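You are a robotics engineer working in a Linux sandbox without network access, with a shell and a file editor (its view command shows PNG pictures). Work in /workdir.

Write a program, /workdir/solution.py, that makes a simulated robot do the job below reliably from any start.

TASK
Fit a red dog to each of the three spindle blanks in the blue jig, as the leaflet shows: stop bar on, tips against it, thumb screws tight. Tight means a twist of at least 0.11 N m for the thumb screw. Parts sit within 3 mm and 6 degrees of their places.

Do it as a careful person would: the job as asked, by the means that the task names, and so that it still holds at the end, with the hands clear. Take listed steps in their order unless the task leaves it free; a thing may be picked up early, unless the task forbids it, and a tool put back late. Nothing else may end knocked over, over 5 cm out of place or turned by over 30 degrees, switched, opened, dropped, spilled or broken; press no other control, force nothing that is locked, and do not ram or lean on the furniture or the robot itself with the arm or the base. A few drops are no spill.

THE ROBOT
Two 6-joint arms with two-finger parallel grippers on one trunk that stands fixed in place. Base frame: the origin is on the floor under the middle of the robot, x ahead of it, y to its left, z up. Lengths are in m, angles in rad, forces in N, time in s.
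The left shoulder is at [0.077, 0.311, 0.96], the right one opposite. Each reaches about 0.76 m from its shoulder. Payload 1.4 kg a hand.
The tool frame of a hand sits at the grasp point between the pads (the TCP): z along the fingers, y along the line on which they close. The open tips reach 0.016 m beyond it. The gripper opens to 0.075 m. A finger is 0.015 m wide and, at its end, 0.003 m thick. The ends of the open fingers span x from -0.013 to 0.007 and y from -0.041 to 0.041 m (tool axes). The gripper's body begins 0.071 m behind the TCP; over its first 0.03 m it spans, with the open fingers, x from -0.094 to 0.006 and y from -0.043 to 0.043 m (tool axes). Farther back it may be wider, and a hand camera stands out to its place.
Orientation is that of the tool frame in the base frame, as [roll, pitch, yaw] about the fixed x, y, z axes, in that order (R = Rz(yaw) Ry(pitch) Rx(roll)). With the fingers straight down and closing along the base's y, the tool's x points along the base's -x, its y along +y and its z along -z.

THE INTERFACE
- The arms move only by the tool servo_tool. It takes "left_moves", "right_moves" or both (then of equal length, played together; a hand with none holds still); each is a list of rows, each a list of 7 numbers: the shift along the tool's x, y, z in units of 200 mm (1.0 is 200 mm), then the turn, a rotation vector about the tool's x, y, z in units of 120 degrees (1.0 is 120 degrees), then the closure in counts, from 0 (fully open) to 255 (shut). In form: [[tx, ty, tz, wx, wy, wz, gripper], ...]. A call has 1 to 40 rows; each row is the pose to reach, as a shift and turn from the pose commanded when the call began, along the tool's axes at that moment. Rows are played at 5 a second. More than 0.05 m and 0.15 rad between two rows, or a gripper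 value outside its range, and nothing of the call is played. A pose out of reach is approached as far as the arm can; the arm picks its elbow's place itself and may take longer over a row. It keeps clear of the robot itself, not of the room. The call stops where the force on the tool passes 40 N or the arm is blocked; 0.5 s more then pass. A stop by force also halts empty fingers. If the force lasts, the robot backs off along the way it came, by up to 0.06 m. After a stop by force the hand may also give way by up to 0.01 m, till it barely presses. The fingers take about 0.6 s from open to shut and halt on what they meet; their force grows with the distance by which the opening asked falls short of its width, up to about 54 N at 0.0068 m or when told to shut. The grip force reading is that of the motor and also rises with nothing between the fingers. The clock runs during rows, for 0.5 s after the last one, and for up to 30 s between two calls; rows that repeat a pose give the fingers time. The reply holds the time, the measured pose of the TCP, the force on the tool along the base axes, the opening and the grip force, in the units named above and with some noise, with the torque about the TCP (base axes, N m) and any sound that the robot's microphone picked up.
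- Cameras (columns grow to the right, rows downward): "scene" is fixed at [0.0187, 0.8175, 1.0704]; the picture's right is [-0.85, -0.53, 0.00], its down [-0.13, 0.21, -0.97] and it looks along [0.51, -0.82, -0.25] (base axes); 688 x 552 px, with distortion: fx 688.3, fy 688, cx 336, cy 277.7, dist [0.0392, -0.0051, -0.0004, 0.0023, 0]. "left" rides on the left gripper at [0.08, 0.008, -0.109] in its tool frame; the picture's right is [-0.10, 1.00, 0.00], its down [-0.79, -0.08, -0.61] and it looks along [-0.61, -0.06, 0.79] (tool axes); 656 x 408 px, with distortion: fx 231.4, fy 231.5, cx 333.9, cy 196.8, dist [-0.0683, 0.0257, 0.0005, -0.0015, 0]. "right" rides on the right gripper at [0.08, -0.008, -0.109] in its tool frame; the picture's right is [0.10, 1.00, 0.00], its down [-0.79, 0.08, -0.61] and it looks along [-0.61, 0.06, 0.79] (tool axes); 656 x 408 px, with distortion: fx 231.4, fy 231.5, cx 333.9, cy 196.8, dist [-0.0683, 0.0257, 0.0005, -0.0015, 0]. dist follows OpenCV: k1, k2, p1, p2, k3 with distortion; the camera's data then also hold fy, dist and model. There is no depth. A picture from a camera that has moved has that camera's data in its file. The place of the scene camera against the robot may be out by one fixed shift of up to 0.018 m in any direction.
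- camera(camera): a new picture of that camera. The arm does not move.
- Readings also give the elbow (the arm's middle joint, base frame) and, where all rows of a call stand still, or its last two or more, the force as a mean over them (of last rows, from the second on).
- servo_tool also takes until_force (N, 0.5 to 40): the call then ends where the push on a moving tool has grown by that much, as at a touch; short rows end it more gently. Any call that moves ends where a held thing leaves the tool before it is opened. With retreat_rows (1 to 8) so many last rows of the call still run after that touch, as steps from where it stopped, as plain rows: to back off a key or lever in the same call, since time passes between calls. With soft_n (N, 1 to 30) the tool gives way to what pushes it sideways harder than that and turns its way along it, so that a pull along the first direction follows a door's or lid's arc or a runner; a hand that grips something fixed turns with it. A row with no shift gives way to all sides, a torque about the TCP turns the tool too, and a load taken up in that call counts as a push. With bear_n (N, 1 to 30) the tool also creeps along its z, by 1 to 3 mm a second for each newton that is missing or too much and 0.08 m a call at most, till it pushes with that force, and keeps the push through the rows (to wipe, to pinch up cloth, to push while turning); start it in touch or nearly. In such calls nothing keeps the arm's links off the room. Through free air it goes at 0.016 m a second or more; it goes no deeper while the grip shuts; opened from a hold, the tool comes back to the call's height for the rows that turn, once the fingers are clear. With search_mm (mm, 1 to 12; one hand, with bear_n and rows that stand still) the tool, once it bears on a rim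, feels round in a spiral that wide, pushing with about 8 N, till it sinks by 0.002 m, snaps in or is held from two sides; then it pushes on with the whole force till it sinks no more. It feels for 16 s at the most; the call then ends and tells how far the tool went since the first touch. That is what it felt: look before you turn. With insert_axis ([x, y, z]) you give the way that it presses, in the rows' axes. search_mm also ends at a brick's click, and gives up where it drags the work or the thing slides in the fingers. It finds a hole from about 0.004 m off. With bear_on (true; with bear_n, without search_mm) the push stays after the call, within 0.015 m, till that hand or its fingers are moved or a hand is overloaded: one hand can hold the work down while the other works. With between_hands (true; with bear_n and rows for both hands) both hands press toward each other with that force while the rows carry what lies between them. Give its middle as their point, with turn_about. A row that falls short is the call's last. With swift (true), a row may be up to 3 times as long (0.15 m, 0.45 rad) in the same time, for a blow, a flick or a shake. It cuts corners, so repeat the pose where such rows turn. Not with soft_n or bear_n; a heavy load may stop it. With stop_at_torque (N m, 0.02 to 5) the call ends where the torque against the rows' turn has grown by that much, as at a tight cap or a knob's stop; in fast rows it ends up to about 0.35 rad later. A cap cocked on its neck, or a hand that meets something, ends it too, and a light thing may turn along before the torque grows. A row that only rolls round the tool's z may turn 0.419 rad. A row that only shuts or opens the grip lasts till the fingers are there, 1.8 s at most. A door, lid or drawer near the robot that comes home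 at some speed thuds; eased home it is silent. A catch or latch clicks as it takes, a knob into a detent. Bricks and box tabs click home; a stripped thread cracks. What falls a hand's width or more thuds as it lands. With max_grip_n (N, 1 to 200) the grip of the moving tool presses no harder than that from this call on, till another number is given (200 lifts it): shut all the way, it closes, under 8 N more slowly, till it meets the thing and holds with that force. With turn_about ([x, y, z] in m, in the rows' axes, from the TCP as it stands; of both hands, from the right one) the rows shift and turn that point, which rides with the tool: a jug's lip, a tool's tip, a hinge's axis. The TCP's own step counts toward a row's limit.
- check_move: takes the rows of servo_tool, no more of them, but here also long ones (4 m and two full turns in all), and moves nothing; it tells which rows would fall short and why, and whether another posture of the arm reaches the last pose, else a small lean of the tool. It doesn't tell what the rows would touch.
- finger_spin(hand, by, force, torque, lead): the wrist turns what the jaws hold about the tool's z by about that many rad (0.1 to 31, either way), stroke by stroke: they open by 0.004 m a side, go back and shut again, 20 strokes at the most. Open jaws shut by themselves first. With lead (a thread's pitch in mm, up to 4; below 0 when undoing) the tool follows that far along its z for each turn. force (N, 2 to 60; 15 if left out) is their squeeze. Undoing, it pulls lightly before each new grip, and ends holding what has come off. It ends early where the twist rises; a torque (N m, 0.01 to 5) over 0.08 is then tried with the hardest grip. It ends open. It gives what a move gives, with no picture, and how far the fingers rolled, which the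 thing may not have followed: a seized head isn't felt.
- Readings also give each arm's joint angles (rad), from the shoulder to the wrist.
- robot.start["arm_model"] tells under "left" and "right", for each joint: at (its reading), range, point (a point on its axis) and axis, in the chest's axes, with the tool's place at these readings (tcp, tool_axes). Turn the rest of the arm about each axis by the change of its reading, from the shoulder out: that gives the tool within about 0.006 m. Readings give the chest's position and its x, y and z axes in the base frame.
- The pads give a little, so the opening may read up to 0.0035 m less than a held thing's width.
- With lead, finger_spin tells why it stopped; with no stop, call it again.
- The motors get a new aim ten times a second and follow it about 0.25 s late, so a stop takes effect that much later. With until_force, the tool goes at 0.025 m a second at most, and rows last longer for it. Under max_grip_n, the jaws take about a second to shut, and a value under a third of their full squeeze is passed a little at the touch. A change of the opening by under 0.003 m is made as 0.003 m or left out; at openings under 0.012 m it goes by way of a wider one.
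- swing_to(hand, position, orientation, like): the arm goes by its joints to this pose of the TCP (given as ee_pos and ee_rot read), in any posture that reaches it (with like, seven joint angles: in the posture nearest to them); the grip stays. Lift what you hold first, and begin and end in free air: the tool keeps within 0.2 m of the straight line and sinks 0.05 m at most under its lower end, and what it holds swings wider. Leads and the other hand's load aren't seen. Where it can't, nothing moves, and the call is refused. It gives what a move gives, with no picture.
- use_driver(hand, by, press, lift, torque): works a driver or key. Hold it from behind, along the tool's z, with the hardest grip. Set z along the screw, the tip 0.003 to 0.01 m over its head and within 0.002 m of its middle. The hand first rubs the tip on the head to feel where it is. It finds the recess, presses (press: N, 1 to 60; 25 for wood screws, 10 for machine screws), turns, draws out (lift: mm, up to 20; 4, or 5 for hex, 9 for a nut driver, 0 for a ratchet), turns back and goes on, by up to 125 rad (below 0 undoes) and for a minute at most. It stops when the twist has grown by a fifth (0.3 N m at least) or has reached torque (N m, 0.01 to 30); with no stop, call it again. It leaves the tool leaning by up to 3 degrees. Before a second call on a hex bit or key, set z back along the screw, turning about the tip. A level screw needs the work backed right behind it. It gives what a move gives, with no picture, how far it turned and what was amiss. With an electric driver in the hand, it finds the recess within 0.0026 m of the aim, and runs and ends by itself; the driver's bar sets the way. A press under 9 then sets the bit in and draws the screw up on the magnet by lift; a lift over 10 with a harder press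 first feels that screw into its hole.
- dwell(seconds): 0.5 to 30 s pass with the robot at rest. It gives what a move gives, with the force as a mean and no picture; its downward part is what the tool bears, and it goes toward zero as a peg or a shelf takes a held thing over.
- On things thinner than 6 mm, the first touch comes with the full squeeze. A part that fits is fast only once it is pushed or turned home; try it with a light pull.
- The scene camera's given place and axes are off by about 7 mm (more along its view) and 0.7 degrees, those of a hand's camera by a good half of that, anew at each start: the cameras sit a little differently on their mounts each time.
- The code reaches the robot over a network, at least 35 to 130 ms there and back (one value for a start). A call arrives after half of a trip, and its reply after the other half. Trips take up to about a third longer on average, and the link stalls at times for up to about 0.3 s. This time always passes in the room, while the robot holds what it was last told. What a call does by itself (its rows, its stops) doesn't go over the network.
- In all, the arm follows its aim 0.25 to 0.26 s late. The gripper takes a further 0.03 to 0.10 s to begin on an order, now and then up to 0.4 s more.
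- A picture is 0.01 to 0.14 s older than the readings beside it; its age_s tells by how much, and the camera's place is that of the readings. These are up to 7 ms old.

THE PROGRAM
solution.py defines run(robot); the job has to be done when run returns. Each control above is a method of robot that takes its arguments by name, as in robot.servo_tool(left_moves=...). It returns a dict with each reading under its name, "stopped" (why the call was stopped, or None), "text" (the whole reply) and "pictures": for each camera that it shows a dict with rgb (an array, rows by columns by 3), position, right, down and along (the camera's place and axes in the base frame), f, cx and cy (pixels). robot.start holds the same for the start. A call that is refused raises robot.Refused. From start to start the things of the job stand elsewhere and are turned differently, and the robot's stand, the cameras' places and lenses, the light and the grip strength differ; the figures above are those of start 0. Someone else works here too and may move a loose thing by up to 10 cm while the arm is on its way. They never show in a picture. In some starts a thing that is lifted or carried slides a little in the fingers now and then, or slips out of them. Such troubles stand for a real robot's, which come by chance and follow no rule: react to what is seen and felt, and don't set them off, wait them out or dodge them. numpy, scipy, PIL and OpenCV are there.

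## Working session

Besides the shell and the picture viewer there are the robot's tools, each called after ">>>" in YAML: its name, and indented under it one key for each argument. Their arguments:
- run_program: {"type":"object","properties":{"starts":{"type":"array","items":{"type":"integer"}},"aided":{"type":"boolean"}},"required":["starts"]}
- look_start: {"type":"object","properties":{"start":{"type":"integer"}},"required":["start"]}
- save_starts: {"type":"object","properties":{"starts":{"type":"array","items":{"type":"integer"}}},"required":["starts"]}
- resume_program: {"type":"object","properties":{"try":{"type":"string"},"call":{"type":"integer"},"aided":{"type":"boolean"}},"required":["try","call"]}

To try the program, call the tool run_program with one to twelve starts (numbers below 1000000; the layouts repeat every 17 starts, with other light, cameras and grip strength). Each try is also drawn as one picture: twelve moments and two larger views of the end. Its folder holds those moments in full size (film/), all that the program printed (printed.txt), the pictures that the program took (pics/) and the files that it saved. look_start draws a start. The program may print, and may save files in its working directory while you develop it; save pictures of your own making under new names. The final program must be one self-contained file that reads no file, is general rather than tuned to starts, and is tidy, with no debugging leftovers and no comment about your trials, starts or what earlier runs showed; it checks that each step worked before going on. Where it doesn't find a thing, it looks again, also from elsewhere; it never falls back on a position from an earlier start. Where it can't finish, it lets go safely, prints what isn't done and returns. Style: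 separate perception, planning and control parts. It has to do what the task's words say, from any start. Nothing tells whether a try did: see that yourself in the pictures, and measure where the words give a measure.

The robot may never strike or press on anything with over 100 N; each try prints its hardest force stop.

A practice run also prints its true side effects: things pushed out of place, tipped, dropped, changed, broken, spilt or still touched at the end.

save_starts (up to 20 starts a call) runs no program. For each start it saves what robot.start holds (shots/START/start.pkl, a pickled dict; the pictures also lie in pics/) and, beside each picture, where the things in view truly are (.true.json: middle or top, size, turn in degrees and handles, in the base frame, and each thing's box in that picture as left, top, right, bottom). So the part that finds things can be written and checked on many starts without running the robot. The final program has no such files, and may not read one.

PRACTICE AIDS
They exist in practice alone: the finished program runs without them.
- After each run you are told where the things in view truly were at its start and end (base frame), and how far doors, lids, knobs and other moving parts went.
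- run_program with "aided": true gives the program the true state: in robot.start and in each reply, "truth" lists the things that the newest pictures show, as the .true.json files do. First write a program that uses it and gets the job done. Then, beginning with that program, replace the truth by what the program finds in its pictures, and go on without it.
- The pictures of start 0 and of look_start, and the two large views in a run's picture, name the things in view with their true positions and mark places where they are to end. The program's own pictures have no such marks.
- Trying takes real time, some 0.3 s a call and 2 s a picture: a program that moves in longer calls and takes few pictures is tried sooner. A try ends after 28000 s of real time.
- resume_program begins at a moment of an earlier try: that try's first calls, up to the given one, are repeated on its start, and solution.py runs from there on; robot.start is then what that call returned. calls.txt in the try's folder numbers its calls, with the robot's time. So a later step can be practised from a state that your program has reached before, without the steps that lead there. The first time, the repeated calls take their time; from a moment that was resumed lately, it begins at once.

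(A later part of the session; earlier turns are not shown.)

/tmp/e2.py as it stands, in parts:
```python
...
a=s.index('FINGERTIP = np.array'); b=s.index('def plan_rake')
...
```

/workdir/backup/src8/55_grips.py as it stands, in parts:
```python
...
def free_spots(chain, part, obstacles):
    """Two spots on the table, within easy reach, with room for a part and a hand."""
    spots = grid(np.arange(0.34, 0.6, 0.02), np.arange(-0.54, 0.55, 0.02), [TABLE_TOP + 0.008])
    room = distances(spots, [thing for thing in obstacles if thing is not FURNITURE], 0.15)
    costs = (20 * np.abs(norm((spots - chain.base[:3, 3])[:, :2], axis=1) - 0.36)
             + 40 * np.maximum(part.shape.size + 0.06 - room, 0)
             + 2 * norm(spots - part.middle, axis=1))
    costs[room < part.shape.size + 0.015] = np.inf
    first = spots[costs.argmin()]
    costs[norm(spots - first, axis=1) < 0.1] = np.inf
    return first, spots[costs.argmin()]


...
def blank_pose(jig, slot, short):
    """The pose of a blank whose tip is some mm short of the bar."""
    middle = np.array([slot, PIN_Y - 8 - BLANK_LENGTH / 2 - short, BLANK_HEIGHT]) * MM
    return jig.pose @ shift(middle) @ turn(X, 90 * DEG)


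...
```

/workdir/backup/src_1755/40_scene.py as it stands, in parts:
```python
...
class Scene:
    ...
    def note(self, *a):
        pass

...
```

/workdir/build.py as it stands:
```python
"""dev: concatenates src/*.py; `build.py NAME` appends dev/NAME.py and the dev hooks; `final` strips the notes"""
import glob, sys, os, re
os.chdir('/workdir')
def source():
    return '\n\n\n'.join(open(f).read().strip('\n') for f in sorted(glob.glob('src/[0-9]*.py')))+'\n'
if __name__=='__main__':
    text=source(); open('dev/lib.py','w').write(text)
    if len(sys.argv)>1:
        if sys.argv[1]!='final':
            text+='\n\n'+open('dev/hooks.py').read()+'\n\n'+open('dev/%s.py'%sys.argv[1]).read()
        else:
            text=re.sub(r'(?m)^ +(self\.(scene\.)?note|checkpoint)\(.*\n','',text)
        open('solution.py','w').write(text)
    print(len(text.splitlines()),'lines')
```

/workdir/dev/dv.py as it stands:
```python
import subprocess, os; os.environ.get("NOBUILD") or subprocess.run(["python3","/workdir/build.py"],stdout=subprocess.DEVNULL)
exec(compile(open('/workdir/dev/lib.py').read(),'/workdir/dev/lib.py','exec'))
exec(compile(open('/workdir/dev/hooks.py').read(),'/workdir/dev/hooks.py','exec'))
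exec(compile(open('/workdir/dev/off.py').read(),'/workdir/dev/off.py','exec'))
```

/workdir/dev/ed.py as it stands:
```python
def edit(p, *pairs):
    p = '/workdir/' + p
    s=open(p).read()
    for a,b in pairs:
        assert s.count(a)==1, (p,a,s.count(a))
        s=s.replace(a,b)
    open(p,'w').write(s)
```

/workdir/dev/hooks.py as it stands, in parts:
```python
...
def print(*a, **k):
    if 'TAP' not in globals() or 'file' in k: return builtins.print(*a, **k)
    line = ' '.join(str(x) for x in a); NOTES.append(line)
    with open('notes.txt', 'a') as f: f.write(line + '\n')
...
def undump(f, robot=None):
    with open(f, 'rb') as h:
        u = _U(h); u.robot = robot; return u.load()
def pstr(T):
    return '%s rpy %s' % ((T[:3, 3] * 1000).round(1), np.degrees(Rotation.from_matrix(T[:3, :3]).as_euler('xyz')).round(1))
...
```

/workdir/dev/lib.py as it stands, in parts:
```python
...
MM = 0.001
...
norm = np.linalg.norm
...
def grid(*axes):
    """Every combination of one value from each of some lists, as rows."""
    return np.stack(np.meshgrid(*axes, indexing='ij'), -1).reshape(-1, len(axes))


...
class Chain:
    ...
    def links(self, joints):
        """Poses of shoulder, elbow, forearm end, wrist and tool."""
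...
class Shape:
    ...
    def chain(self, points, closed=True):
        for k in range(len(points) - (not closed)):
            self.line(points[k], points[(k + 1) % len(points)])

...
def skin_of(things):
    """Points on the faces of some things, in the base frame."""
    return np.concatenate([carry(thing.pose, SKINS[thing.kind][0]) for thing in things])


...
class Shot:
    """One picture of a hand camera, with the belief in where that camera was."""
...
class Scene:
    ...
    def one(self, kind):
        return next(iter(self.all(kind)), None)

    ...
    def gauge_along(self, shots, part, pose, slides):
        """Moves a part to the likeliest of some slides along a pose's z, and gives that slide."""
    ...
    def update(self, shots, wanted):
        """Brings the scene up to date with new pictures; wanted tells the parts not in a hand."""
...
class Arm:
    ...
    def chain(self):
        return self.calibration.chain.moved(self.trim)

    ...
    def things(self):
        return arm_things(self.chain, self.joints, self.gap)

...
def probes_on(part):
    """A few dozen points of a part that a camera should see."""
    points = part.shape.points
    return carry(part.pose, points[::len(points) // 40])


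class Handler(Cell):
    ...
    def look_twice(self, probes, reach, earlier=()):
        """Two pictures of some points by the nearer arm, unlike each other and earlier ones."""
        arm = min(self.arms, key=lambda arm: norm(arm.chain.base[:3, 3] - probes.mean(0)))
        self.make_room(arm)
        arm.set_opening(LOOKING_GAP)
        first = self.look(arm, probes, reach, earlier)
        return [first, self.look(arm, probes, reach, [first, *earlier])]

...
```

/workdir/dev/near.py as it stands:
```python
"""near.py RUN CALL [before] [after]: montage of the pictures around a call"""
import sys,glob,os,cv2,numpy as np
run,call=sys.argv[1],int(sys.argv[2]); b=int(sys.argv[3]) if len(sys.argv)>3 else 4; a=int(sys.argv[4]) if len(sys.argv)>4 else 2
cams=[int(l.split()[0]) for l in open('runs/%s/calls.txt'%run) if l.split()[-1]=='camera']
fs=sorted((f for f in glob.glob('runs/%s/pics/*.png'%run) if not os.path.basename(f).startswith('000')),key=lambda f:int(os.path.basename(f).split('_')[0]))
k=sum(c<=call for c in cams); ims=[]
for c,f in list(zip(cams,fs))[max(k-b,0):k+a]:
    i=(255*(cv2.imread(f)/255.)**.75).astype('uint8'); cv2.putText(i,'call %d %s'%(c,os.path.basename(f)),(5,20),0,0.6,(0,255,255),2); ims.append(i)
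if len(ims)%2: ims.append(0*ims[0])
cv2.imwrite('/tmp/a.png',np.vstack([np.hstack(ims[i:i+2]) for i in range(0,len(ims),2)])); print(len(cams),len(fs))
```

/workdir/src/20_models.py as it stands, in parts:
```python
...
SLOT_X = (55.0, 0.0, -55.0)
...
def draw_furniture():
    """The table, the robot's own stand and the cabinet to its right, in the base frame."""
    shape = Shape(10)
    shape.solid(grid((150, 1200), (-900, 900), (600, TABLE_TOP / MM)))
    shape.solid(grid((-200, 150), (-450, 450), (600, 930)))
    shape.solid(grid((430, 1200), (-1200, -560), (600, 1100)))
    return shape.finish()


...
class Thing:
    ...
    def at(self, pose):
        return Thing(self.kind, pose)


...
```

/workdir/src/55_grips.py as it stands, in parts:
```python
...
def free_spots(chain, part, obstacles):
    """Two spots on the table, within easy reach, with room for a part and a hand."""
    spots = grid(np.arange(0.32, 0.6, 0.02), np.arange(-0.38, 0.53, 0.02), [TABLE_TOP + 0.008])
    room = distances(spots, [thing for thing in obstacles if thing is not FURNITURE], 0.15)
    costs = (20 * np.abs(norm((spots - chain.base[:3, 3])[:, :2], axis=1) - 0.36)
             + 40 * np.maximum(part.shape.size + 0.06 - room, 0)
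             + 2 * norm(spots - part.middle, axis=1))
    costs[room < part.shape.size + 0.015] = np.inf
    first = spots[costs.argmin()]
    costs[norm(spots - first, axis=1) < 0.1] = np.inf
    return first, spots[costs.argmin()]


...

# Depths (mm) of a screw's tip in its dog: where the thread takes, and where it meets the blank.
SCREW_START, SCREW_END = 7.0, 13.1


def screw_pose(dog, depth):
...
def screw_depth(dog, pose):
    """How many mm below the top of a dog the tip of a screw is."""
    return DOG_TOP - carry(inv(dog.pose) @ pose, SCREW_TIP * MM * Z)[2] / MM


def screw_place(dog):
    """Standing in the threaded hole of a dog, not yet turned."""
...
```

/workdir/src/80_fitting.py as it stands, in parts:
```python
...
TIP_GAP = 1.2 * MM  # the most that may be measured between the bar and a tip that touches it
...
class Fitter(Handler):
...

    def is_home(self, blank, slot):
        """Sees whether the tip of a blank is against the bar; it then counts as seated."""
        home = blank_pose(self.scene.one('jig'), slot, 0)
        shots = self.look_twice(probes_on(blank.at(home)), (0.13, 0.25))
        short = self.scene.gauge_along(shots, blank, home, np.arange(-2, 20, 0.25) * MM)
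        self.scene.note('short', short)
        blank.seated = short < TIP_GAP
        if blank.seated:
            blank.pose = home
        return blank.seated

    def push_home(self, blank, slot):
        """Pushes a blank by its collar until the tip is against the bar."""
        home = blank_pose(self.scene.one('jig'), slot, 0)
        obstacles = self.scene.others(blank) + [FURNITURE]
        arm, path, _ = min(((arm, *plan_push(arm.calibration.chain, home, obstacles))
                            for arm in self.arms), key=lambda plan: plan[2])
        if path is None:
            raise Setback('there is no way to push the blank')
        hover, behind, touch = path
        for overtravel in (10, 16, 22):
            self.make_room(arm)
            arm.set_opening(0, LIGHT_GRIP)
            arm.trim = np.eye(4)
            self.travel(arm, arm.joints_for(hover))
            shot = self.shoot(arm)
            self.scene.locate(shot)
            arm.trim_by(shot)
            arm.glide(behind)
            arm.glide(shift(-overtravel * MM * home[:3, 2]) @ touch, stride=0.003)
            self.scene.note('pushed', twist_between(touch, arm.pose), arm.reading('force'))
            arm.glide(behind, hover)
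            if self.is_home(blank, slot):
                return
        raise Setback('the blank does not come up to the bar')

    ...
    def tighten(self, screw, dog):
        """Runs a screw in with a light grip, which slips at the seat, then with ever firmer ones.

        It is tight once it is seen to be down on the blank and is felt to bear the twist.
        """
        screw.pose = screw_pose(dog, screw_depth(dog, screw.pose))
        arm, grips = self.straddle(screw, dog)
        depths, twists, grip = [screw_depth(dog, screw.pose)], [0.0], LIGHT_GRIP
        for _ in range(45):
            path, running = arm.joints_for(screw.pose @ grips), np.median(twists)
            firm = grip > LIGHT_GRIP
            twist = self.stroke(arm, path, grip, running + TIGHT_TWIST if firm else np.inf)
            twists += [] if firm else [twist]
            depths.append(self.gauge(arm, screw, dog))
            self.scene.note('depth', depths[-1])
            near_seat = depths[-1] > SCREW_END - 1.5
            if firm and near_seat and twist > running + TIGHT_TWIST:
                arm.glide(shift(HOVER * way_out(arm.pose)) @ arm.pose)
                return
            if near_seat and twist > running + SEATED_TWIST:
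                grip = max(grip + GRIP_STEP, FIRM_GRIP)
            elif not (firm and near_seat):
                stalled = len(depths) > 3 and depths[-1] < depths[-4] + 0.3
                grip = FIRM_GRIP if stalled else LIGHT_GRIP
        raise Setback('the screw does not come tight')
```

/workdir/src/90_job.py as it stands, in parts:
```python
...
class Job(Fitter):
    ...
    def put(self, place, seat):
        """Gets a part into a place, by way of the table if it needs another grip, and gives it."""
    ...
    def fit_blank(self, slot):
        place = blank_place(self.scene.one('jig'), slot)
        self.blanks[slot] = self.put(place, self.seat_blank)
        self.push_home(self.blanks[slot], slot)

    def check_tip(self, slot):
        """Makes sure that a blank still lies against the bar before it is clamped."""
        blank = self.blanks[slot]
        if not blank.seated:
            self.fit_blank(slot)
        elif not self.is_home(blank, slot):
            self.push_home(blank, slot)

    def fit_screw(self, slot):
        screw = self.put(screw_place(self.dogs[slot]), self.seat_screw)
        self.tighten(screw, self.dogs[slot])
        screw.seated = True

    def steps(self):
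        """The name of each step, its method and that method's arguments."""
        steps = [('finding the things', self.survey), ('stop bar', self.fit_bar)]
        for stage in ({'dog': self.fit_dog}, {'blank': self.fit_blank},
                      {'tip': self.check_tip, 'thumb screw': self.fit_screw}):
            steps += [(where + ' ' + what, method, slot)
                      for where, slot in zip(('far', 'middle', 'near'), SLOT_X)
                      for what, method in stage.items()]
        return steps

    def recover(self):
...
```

```bash
cd /workdir && show(){ awk -v a=$2 -v b=$3 '{ if (match($0,/#[0-9]+/)) n=substr($0,RSTART+1,RLENGTH-1)+0; if (n>=a && n<=b) print }' runs/$1/notes.txt | cut -c1-210; echo; }; show 043_start53 602 665; show 043_start53 1056 1080;  show 043_start56 596 625; show 043_start57 902 925; show 043_start59 108 235; show 043_start59 467 810
```

```text
#605 search screw [ 0.48 -0.01]
#612 adopt screw 0.8105 285 [489.7 -18.  746.1] rpy [ 179.8    1.7 -180. ]
#619 adopt screw 0.7822 303 [489.5 -17.9 746.3] rpy [178.9   0.9 180. ]
#619 plan right 2.601 False [  7.2   0.  -30.1] rpy [  0. -54.   0.] (0.69 0.75 2.02 -0.53 1.94 0.3)
#636 approach rot [-0.11  0.23  0.13] mm [-1.4  -0.07 -3.41]
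#637 gap 0.0044 0.005 rot [-0.06  0.23  0.11] mm [-1.67  0.63 -3.12]
#639 hold ((0.86 148) (0.86 148) (0.87 148) (0.79 120)) rot [-0.26 -0.45  0.36] mm [0.2  0.14 0.09]
#639 aside
   [#641 servo_tool: right hand out of reach, approached as far as the arm can: row 8 (row 8: the arm would meet the robot's body; short by 0.007 m and 0.0 rad)]
far thumb screw: the right arm was stopped (out of reach)
checkpoint 642 setback clock 1156.0 cpu 242
#646 hold ((0.8 147) (0.78 147) (0.8 151) (0.85 148)) rot [-0.06  1.4   0.09] mm [-0.08 -0.18  0.16]
#647 hold ((0.8 147) (0.83 160) (0.8 147) (0.8 148)) rot [ 0.07 -0.05 -0.1 ] mm [-0.03 -0.02  0.03]
#647 aside
#659 adopt screw 0.7857 364 [322.7  -1.7 751.1] rpy [ -8.9  89.  124.1]
#659 plan right 0.8461 True [-6.6  0.   6.2] rpy [180.  54. 180.] (1.17 1.06 1.4 0.96 2.11 -1.08)

#1056 short -0.001
checkpoint 1056 near_tip clock 1982.2 cpu 317
#1064 adopt screw 0.003627 374 [414.8 152.  754.5] rpy [168.8  81.6 114.4]
#1064 adopt screw 0.6725 287 [380.2 191.7 749.2] rpy [-31.   88.7 -81.2]
near thumb screw: the screw is not where it was
checkpoint 1064 setback clock 1999.8 cpu 323
#1074 adopt screw 0.7637 361 [379.3 191.6 751.3] rpy [-121.4   90.  -167.7]
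#1074 plan left 2.68 True [-7.8  0.   4.7] rpy [180.  66. 180.] (0.45 1.08 1.28 1.2 1.71 -0.34)

#596 short -0.00025
checkpoint 596 middle_tip clock 1177.3 cpu 183
#603 adopt screw 0.0003343 276 [348.4 440.2 756. ] rpy [ -0.3  73.4 105. ]
#603 adopt screw 0.6181 366 [316.  375.2 751.9] rpy [   0.4   89.  -172.5]
middle thumb screw: the screw is not where it was
checkpoint 603 setback clock 1189.0 cpu 188
#613 adopt screw 0.7448 337 [316.4 375.  751.8] rpy [  -3.5   89.4 -174.3]
#613 plan left 0.402 False [ 7.   0.  -0.4] rpy [  0. -90.   0.] (-0.27 0.54 2.16 0.47 1.58 -0.11)

#902 short -0.0005
checkpoint 902 near_tip clock 1755.3 cpu 242
#910 adopt screw 0.001017 256 [381.  167.6 761.7] rpy [  0.7  61.9 164.9]
#910 adopt screw 0.6109 55 [312.  176.3 750.1] rpy [-3.6 67.4 90.6]
near thumb screw: the screw is not where it was
checkpoint 910 setback clock 1773.1 cpu 248
#920 adopt screw 0.7748 302 [311.3 178.  751.7] rpy [-176.8   87.7  150.2]
#920 plan left 1.414 True [-5.8  0.   3.9] rpy [180.  60. 180.] (0.52 1.02 1.49 1.16 1.63 -0.13)

#108 confirm bar True rot [ 0.05 -0.12 -0.04] mm [-0.43 -0.17  0.31]
checkpoint 108 stop_bar clock 221.1 cpu 71
#116 adopt dog 0.901 394 [578.  118.  798.3] rpy [-0.3 -0.1 87.1]
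#116 plan left 1.135 True [-0.   4.9  7. ] rpy [-180.   48.   90.] (0.4 0.76 1.71 -0.13 1.83 0.24)
#133 approach rot [-0.13  0.05 -0.34] mm [-0.29 -1.46 -0.9 ]
#134 gap 0.0117 0.0118 rot [-0.13  0.11 -0.4 ] mm [-0.18 -1.36 -0.91]
#136 hold ((0.96 141) (0.96 168) (0.97 147) (0.97 154)) rot [-0.05 -4.64  0.7 ] mm [ 1.24 -0.24  0.93]
#136 aside
#148 adopt dog 0.7865 363 [358.5 102.2 753.3] rpy [ 76.6  -0.3 135.2]
#148 plan left 1.008 True [-0.   4.9  7. ] rpy [-180.   48.   90.] (0.28 0.93 1.6 0.88 1.14 1.01)
#165 approach rot [-0.73  1.33  0.65] mm [-1.34 -0.13  5.89]
#166 gap 0.0117 0.0118 rot [-0.77  1.12  0.66] mm [-0.59  0.46  5.73]
#168 hold ((0.98 159) (0.94 131) (0.94 132) (0.98 159)) rot [0.48 1.48 0.6 ] mm [-0.   -0.39 -1.97]
#179 tip miss [ 2.43 -1.48  0.13] [-0.69  0.73  0.  ] (0.63 0.99 1.16 0.19 1.99 0.47)
#187 tip miss [ 2.26 -1.18  0.05] [-0.73 -0.69  0.  ] (0.67 1.1 0.93 0.39 2.1 0.42)
#195 tip miss [2.53 0.46 0.06] [-0.69  0.73  0.  ] (0.62 0.99 1.15 0.21 1.99 0.48)
#203 tip miss [ 1.37 -1.14 -0.24] [-0.73 -0.69  0.  ] (0.67 1.1 0.92 0.41 2.09 0.42)
far dog: the dog does not find its hole
checkpoint 204 setback clock 367.2 cpu 90
#209 hold ((1 145) (0.99 159) (0.99 145) (0.99 159)) rot [-0.28 -0.97 -0.49] mm [ 0.45 -0.1   1.48]
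#210 hold ((0.98 145) (0.99 160) (1 159) (0.99 159)) rot [-0.11  0.44 -0.11] mm [-0.25 -0.01  0.32]
#221 tip miss [ 0.28  0.54 -2.18] [-0.69  0.73  0.  ] (0.62 1 1.14 0.24 1.98 0.48)
#222 dog down rot [ 0.19 -0.17 -0.07] mm [ 0.02 -0.13  3.91] [-1.3  0.4  2.4]
#227 confirm dog True rot [-0.38  0.38  0.71] mm [0.47 0.05 2.27]
#235 adopt dog 0.8939 311 [598.6 -26.4 799.3] rpy [-0.9  0.  90.6]
checkpoint 235 far_dog clock 420.1 cpu 102

#467 short -0.00075
checkpoint 467 far_tip clock 851.6 cpu 175
#475 adopt screw 0.8295 264 [493.2  84.8 762.3] rpy [   3.7   69.5 -179.8]
#475 rake right 7.084 0.7392
#493 approach rot [-0.16  0.09  0.  ] mm [ 0.52 -1.77 -1.71]
#494 raked rot [-2.24  2.28  0.34] mm [ -7.95  -8.4  -15.36] [ 1.2  0.9 -0.9]
#504 adopt screw 0.0009141 234 [428.8  87.  766.7] rpy [ -3.3  46.6 119.9]
#504 adopt screw 0.85 100 [478.1  99.2 766.8] rpy [ 11.1  63.  133.2]
far thumb screw: the screw is not where it was
checkpoint 504 setback clock 943.9 cpu 202
#514 adopt screw 0.7745 377 [482.2  91.5 761.2] rpy [  4.1  88.1 138.9]
#514 plan right 2.939 False [ 13.1   0.  -16.3] rpy [180. -78. 180.] (0.68 1.01 1.24 0.47 1.71 1.48)
#532 approach rot [ 0.19 -0.2  -0.05] mm [ 1.94 -0.48  1.94]
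#533 gap 0.0042 0.005 rot [ 0.04 -0.18  0.05] mm [ 1.54 -0.58  1.75]
#535 hold ((0.89 99) (0.74 97) (0.75 76) (0.79 94)) rot [-0.37 -4.35 -2.66] mm [-1.33 -0.13 -1.28]
#535 aside
#547 adopt screw 0.7834 337 [319.2 -56.5 751.1] rpy [-162.7   89.4  -34. ]
#547 plan right 0.8564 True [-6.6  0.   6.2] rpy [180.  54. 180.] (1.12 0.96 1.64 0.85 2.13 -1.04)
#564 approach rot [-0.85  0.11 -0.28] mm [ 0.13 -2.07  1.12]
#565 gap 0.0207 0.022 rot [-0.85  0.11 -0.28] mm [ 0.13 -2.07  1.12]
#567 hold ((0.97 120) (0.91 129) (0.98 120) (0.92 129)) rot [ 0.06 -3.56 -0.08] mm [-1.09 -0.27  2.19]
#578 tip miss [ 1.31 -4.34  0.53] [-0.89 -0.45  0.  ] (0.35 0.86 1.37 0.1 1.02 -0.57)
#586 tip miss [-1.37 -0.9  -6.17] [-0.89 -0.45  0.  ] (0.34 0.86 1.45 -0.04 0.96 -0.52)
#592 confirm screw True rot [ 0.96 -0.08  0.  ] mm [-0.    0.16 -0.13]
#592 strokes right 9.9 16
#601 stroke 8 16 0.0213 (0.07) [-1.  -2.   0.8]
#605 depth 8.8
#607 stroke 8 16 0.021 (0.04) [ 0.3 -1.2  1.2]
#611 depth 8.1
#613 stroke 8 16 0.0213 (0.06) [-2.1 -1.4  0.5]
#617 depth 8.197
#619 stroke 8 16 0.0213 (0.05) [-2.8 -2.7  2.2]
#623 depth 8.158
#628 stroke 27 16 0.0207 (0.03 0.03) [-2.1 -1.9  2.4]
#632 depth 9.629
#634 stroke 8 16 0.0213 (0.06) [-1.6 -1.9  2. ]
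#638 depth 9.911
#640 stroke 8 16 0.0213 (0.02) [-1.1 -1.2  0.9]
#644 depth 9.015
#646 stroke 8 16 0.0213 (0.03) [-2.5 -2.2  0.6]
#650 depth 9.337
#655 stroke 27 16 0.021 (0.04 0.02) [0.5 2.2 2.6]
#659 depth 9.556
#664 stroke 27 16 0.0207 (0.02 0.05) [-1.8 -2.5  2.3]
#668 depth 9.958
#670 stroke 8 16 0.021 (-0.01) [-1.2 -2.   1.7]
#674 depth 11.02
#676 stroke 8 16 0.0213 (0.02) [-2.6 -1.9  1.4]
#680 depth 10.37
#682 stroke 8 16 0.0213 (0.05) [-0.7 -1.6  0.5]
#686 depth 11.78
#688 stroke 8 16 0.021 (0.06) [-2.6 -2.2  1.2]
#692 depth 11.73
#694 stroke 8 16 0.0213 (0.02) [-3.  -2.3  1.8]
#698 depth 11.26
#700 stroke 8 16 0.0213 (0.04) [-0.4 -1.6  0.9]
#704 depth 12.46
#706 stroke 8 16 0.0213 (0.04) [-1.9 -2.1  2.1]
#710 depth 11.84
#715 stroke 27 16 0.021 (0.07 0.04) [-0.6 -1.5  1.6]
#719 depth 11.99
#724 stroke 27 16 0.0207 (0.07 0.06) [-1.3 -2.   0.7]
#728 depth 12.15
#733 stroke 27 16 0.0207 (0.03 0.03) [-2.5 -2.3  1. ]
#737 depth 13.55
#742 stroke 27 16 0.021 (0.04 0.04) [-1.7 -2.1  1.4]
#746 depth 13.52
#751 stroke 27 16 0.021 (0.04 0.01) [-1.3 -1.8  2. ]
#755 depth 12.72
#760 stroke 27 16 0.021 (0.03 0.06) [-1.8 -1.8  1.2]
#764 depth 14.25
#769 stroke 27 16 0.021 (0.04 0.03) [-0.7 -1.7  1.3]
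#773 depth 14.42
#778 stroke 27 16 0.021 (0.13 0.18) [-1.  -2.2  0.2]
#782 depth 13.6
#786 stroke 36 13 0.0207 (0.22 0.22) [-0.8 -0.5  1.1]
#790 depth 13.51
checkpoint 791 far_thumb_screw clock 1446.3 cpu 238
#798 short 0.00025
checkpoint 798 middle_tip clock 1460.5 cpu 242
#806 adopt screw 0.01891 224 [428.  277.3 755.7] rpy [  3.3  62.9 -99.7]
#806 adopt screw 0.8011 352 [427.5 320.3 751.9] rpy [ -0.2  68.7 105. ]
middle thumb screw: the screw is not where it was
checkpoint 806 setback clock 1478.2 cpu 247
```

```bash
cd /workdir && cat > /tmp/b2.py <<'E'
exec(open('/workdir/dev/dv.py').read())
Shot.__setstate__=lambda s,d: s.__dict__.update(d)
job=undump('runs/043_start53/ck_642_setback.pkl'); a=job.arms[1]
print(a.joints,pstr(a.pose)); print([ (l[:3,3]*1e3).round() for l in a.chain.links(a.joints)])
for t in a.things():
    s=skin_of([t]); print(t.kind,(s.min(0)*1e3).round(),(s.max(0)*1e3).round(), 'nearest to axis',(s[norm(s[:,:2],axis=1).argmin()]*1e3).round())
print(job.arms[0].joints, pstr(job.arms[0].pose))
E
python3 /tmp/b2.py; grep -l "robot's body" runs/*/notes.txt runs/*/printed.txt; awk '$1>=637 && $1<=660' runs/043_start53/moves.txt | cut -c1-150; python3 dev/near.py 043_start53 646 2 3
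```

```text
[ 1.22  1.15  1.21  1.16  2.08 -1.07] [302.2  20.4 762.9] rpy [173.1 -35.7 -40.8]
[array([  67., -281.,  961.]), array([ 148.,  -55., 1070.]), array([223., 147., 940.]), array([215., 122., 871.]), array([302.,  20., 763.])]
finger+ [208.   6. 748.] [311.  97. 823.] nearest to axis [208.  89. 763.]
finger- [225.  11. 748.] [316. 113. 820.] nearest to axis [225. 105. 761.]
hand [168.  11. 755.] [318. 171. 921.] nearest to axis [173.  82. 794.]
camera [244.   2. 850.] [341.  92. 928.] nearest to axis [245.  78. 859.]
upper arm [  27. -303.  922.] [ 195.  -11. 1119.] nearest to axis [ 116.  -19. 1081.]
forearm [101. -91. 886.] [ 272.  202. 1133.] nearest to axis [ 106.  -47. 1091.]
wrist [170.  73. 832.] [267. 194. 974.] nearest to axis [175.  97. 857.]
[-0.52  0.03  1.7   1.4   1.57 -0.51] [ 257.7  439.9 1006.6] rpy [ 179.7    1.  -179.3]
runs/043_start53/notes.txt
runs/043_start53/printed.txt
638 1 0.006 0.0 0.35 0.6915736826532194 0.6508124643738566 2.0016792310851583 -0.3952169222228532 1.9563981780851378 0.30431378207357945 -0.0018144019
640 1 0.035 0.0 0.35 1.2234927308282588 1.09148900924177 1.2106433129312897 1.2255381102495613 2.087452132836895 -1.0751902130721276 -0.00169788463119
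645 1 0.006 0.0 0.35 1.2196926956457506 1.068206812075655 1.2140684645938573 1.234266373070665 2.082504457225544 -1.0762469561944228 0.000710379087566
648 1 0.035 0.0 0.35 0.4594634540844339 0.8720234963065524 1.6329503049638174 0.7801062315397873 0.9569953178522099 1.162051212733369 0.00133421656703
649 1 0.004 1.0 0.35 0.45993554459971653 0.9480797366550984 1.6322789237442596 0.7043921282748924 0.9569278879411596 1.162622810809691 0.0015680836605
652 1 0.006 0.0 0 0.46088809535892555 0.8590551889792678 1.6482587241244528 0.7840541757728734 0.9658943313404572 1.1594786033876103 0.001068463678952
654 1 0.035 0.0 0 0.6028989238872668 0.7570224477162323 1.5631087013521496 0.8321872311668828 1.5630545331826464 1.2403241264216047 0.0011553282758931
657 1 0.035 0.0 0 0.4986018294922271 0.639423114521098 1.9951609321178008 -0.025817715086251525 0.64932334069021 -0.3804200889276429 0.003841160621808
269 269
```

View /workdir/runs/043_start53/film.png

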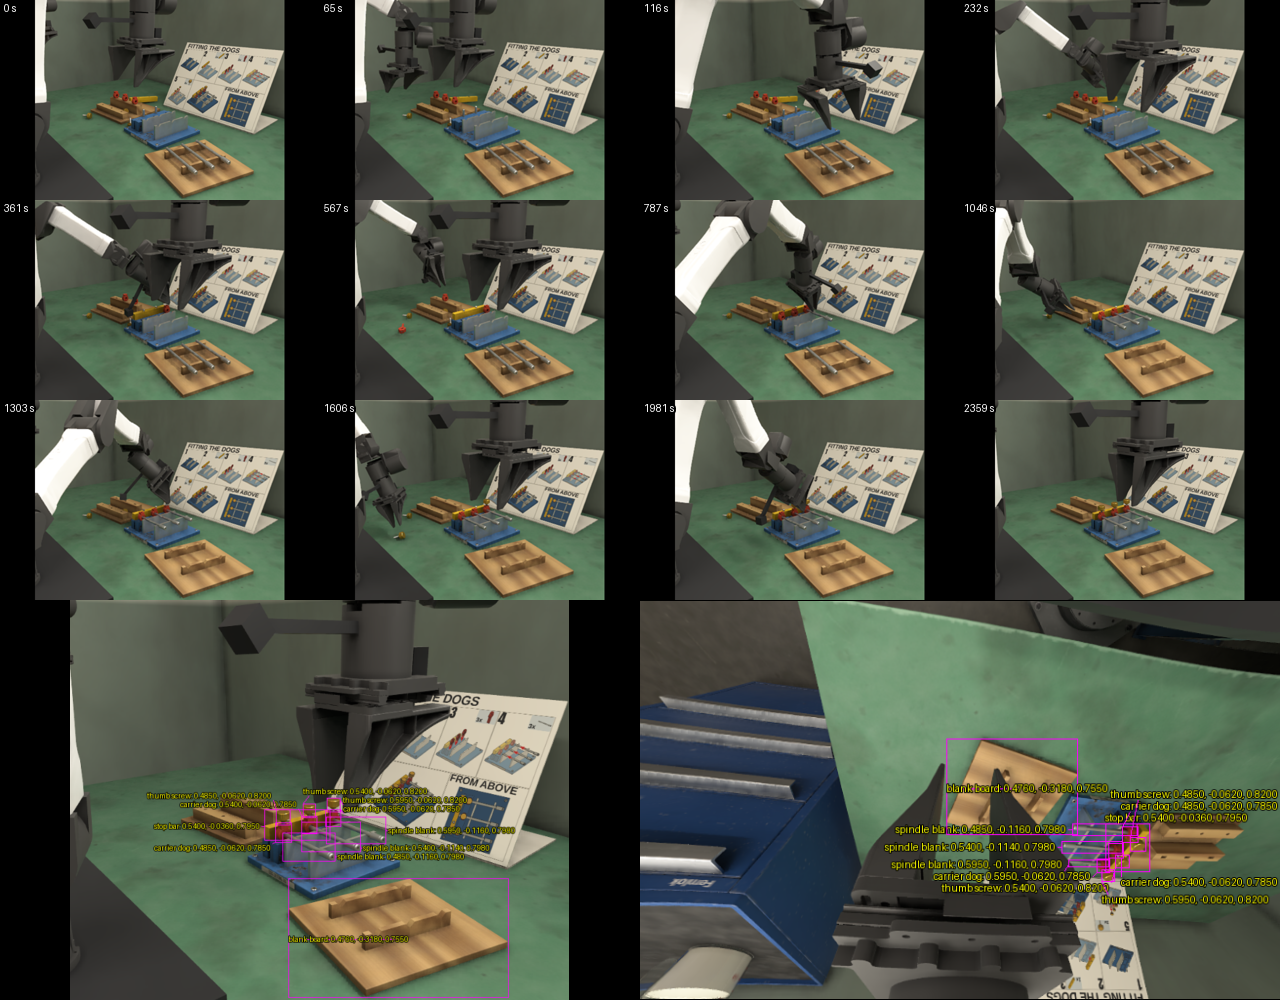

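```bash
cd /workdir && cat > /tmp/e6.py <<'E'
exec(open('/workdir/dev/ed.py').read())
edit('src/20_models.py', ("grid((-200, 150), (-450, 450), (600, 930))", "grid((-200, 175), (-450, 450), (600, 930))"))
edit('src/55_grips.py', ("np.arange(0.32, 0.6, 0.02)", "np.arange(0.34, 0.6, 0.02)"),
 ("""# Depths (mm) of a screw's tip in its dog: where the thread takes, and where it meets the blank.
SCREW_START, SCREW_END = 7.0, 13.1
""","""# Depths (mm) of a screw's tip in its dog: where the thread takes, and where it meets the blank.
SCREW_START, SCREW_END = 7.0, 13.1
NEAR_SEAT = SCREW_END - 1.5
"""))
edit('src/80_fitting.py',
 ('''    def is_home(self, blank, slot):
        """Sees whether the tip of a blank is against the bar; it then counts as seated."""
        home = blank_pose(self.scene.one('jig'), slot, 0)
        shots = self.look_twice(probes_on(blank.at(home)), (0.13, 0.25))
        short = self.scene.gauge_along(shots, blank, home, np.arange(-2, 20, 0.25) * MM)
        self.scene.note('short', short)
        blank.seated = short < TIP_GAP
        if blank.seated:
            blank.pose = home
        return blank.seated
''','''    def is_home(self, blank, home):
        """Sees whether the tip of a blank is against the bar."""
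        shots = self.look_twice(probes_on(blank.at(home)), (0.13, 0.25))
        short = self.scene.gauge_along(shots, blank, home, np.arange(-2, 20, 0.25) * MM)
        self.scene.note('short', short)
        return short < TIP_GAP
'''),
 ('''        """Pushes a blank by its collar until the tip is against the bar."""
        home = blank_pose(self.scene.one('jig'), slot, 0)
''','''        """Pushes a blank by its collar until the tip is against the bar; it is then seated."""
        home, blank.seated = blank_pose(self.scene.one('jig'), slot, 0), False
'''),
 ('''            if self.is_home(blank, slot):
                return
''','''            if self.is_home(blank, home):
                blank.pose, blank.seated = home, True
                return
'''),
 ("near_seat = depths[-1] > SCREW_END - 1.5","near_seat = depths[-1] > NEAR_SEAT"))
edit('src/90_job.py',
 ('''    def check_tip(self, slot):
        """Makes sure that a blank still lies against the bar before it is clamped."""
        blank = self.blanks[slot]
        if not blank.seated:
            self.fit_blank(slot)
        elif not self.is_home(blank, slot):
            self.push_home(blank, slot)

    def fit_screw(self, slot):
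        screw = self.put(screw_place(self.dogs[slot]), self.seat_screw)
        self.tighten(screw, self.dogs[slot])
        screw.seated = True
''','''    def fit_screw(self, slot):
        """Standing a screw in its dog may shift the blank, so that is pushed home once more."""
        if not self.blanks[slot].seated:
            self.fit_blank(slot)
        dog = self.dogs[slot]
        screw = self.put(screw_place(dog), self.seat_screw)
        if screw_depth(dog, screw.pose) < NEAR_SEAT:
            self.push_home(self.blanks[slot], slot)
        self.tighten(screw, dog)
        screw.seated = True
'''),
 ('''        for stage in ({'dog': self.fit_dog}, {'blank': self.fit_blank},
                      {'tip': self.check_tip, 'thumb screw': self.fit_screw}):
            steps += [(where + ' ' + what, method, slot)
                      for where, slot in zip(('far', 'middle', 'near'), SLOT_X)
                      for what, method in stage.items()]
        return steps
''','''        stages = {'dog': self.fit_dog, 'blank': self.fit_blank, 'thumb screw': self.fit_screw}
        return steps + [(where + ' ' + what, method, slot) for what, method in stages.items()
                        for where, slot in zip(('far', 'middle', 'near'), SLOT_X)]
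'''))
E
python3 /tmp/e6.py; python3 build.py; time ./par.sh dev/smoke.py 043_start53 043_start56 | sort -s -k1,1 | cut -c1-170 | grep -v feel
```

```text
3115 lines
043_start53 plan left 3.032 True [-0.  44.8 11.5] rpy [-180.   48.   90.] (0.21 1.08 1.17 0.17 1.58 0.05)
043_start53 plan left 2.473 True [ 0.  -7.9  8.3] rpy [-180.   60.  -90.] (0.3 0.68 2.08 -0.63 1.89 0.18)
043_start53 plan left 1.164 True [ 0.  -4.9  7. ] rpy [-180.   48.  -90.] (0.51 0.85 1.51 0.05 1.98 0.42)
043_start53 plan left 0.8818 True [ 0.  -4.3  7.5] rpy [-180.   42.  -90.] (0.38 0.79 1.59 0.1 1.86 0.33)
043_start53 plan right 0.3299 True [ 4.7  0.  -8.2] rpy [180. -72. 180.] (-0.1 0.74 1.66 0.7 1.26 -1.41)
043_start53 plan right 0.301 True [ 4.7  0.  -8.2] rpy [180. -72. 180.] (-0.08 0.59 1.93 0.57 1.25 -1.38)
043_start53 plan right 0.2817 True [ 4.8  0.  -8.7] rpy [180. -78. 180.] (-0.07 0.93 1.3 0.88 1.37 -1.38)
043_start53 plan left 3.59 False [ 13.1   0.  -16.3] rpy [180. -78. 180.] (0.27 1.1 1.05 0.98 1.42 1.93)
043_start53 aside
043_start53 plan left 0.5715 True [-5.4  0.   4.5] rpy [180.  54. 180.] (0.43 0.77 1.81 0.68 1.3 1.2)
043_start53 plan right 2.386 False [ -7.8   0.  -29.4] rpy [ 0. 42.  0.] (0.89 1.15 1.19 0.73 2.3 -1.65)
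043_start53 aside
043_start53 plan left 1.133 True [-7.2  0.   5.5] rpy [180.  60. 180.] (0.34 0.91 1.67 0.82 1.1 1.07)
043_start53 plan right 3.492 True [-11.1   0.    7.1] rpy [180.  66. 180.] (0.71 1.27 0.87 0.75 1.17 1.64)
043_start56 plan left 2.351 True [-0.   4.3 14.5] rpy [180.  24.  90.] (-0.17 1.12 1.01 0.6 1.68 0.61)
043_start56 plan left 0.5662 True [-0.   3.8  7.9] rpy [180.  36.  90.] (-0.26 0.63 1.84 0.09 1.46 -0.14)
043_start56 plan left 0.4334 True [-0.   2.4  8.6] rpy [180.  24.  90.] (-0.1 0.73 1.59 0.44 1.57 -0.01)
043_start56 plan left 0.3449 True [ 0.  -1.   8.9] rpy [-180.   12.  -90.] (0.02 0.93 1.2 0.84 1.58 0.09)
043_start56 plan left 1.042 True [ -3.2   0.  -13.9] rpy [ 0. 42.  0.] (0.76 1.19 1.03 0.17 1.13 -0.67)
043_start56 plan right 0.8295 True [ 7.9  0.  -8.3] rpy [180. -72. 180.] (0.24 0.95 1.27 0.77 1.28 -1.36)
043_start56 plan right 0.5288 True [ 4.7  0.  -8.2] rpy [180. -72. 180.] (0.24 0.98 1.28 0.53 1.32 -1.38)
043_start56 plan left 3.872 True [10.5  0.   3.9] rpy [180. -60. 180.] (-0.15 0.44 2.44 -0.3 1.58 -0.27)
043_start56 plan left 3.565 True [10.5  0.   3.9] rpy [180. -60. 180.] (-0.34 0.38 2.54 -0.25 1.99 0.64)
043_start56 plan left 1.096 False [-8.8  0.   2.1] rpy [180.  84. 180.] (0.15 1.11 1.08 1 1.55 0.88)
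043_start56 aside
043_start56 plan left 0.4622 True [-3.8  0.   5.9] rpy [180.  36. 180.] (0.97 0.83 1.9 0.55 2.13 -1.36)
[]
[]
real	2m6.812s
user	3m40.202s
sys	0m0.553s
```

```bash
cd /workdir && python3 build.py x_all
```

```text
3272 lines
```

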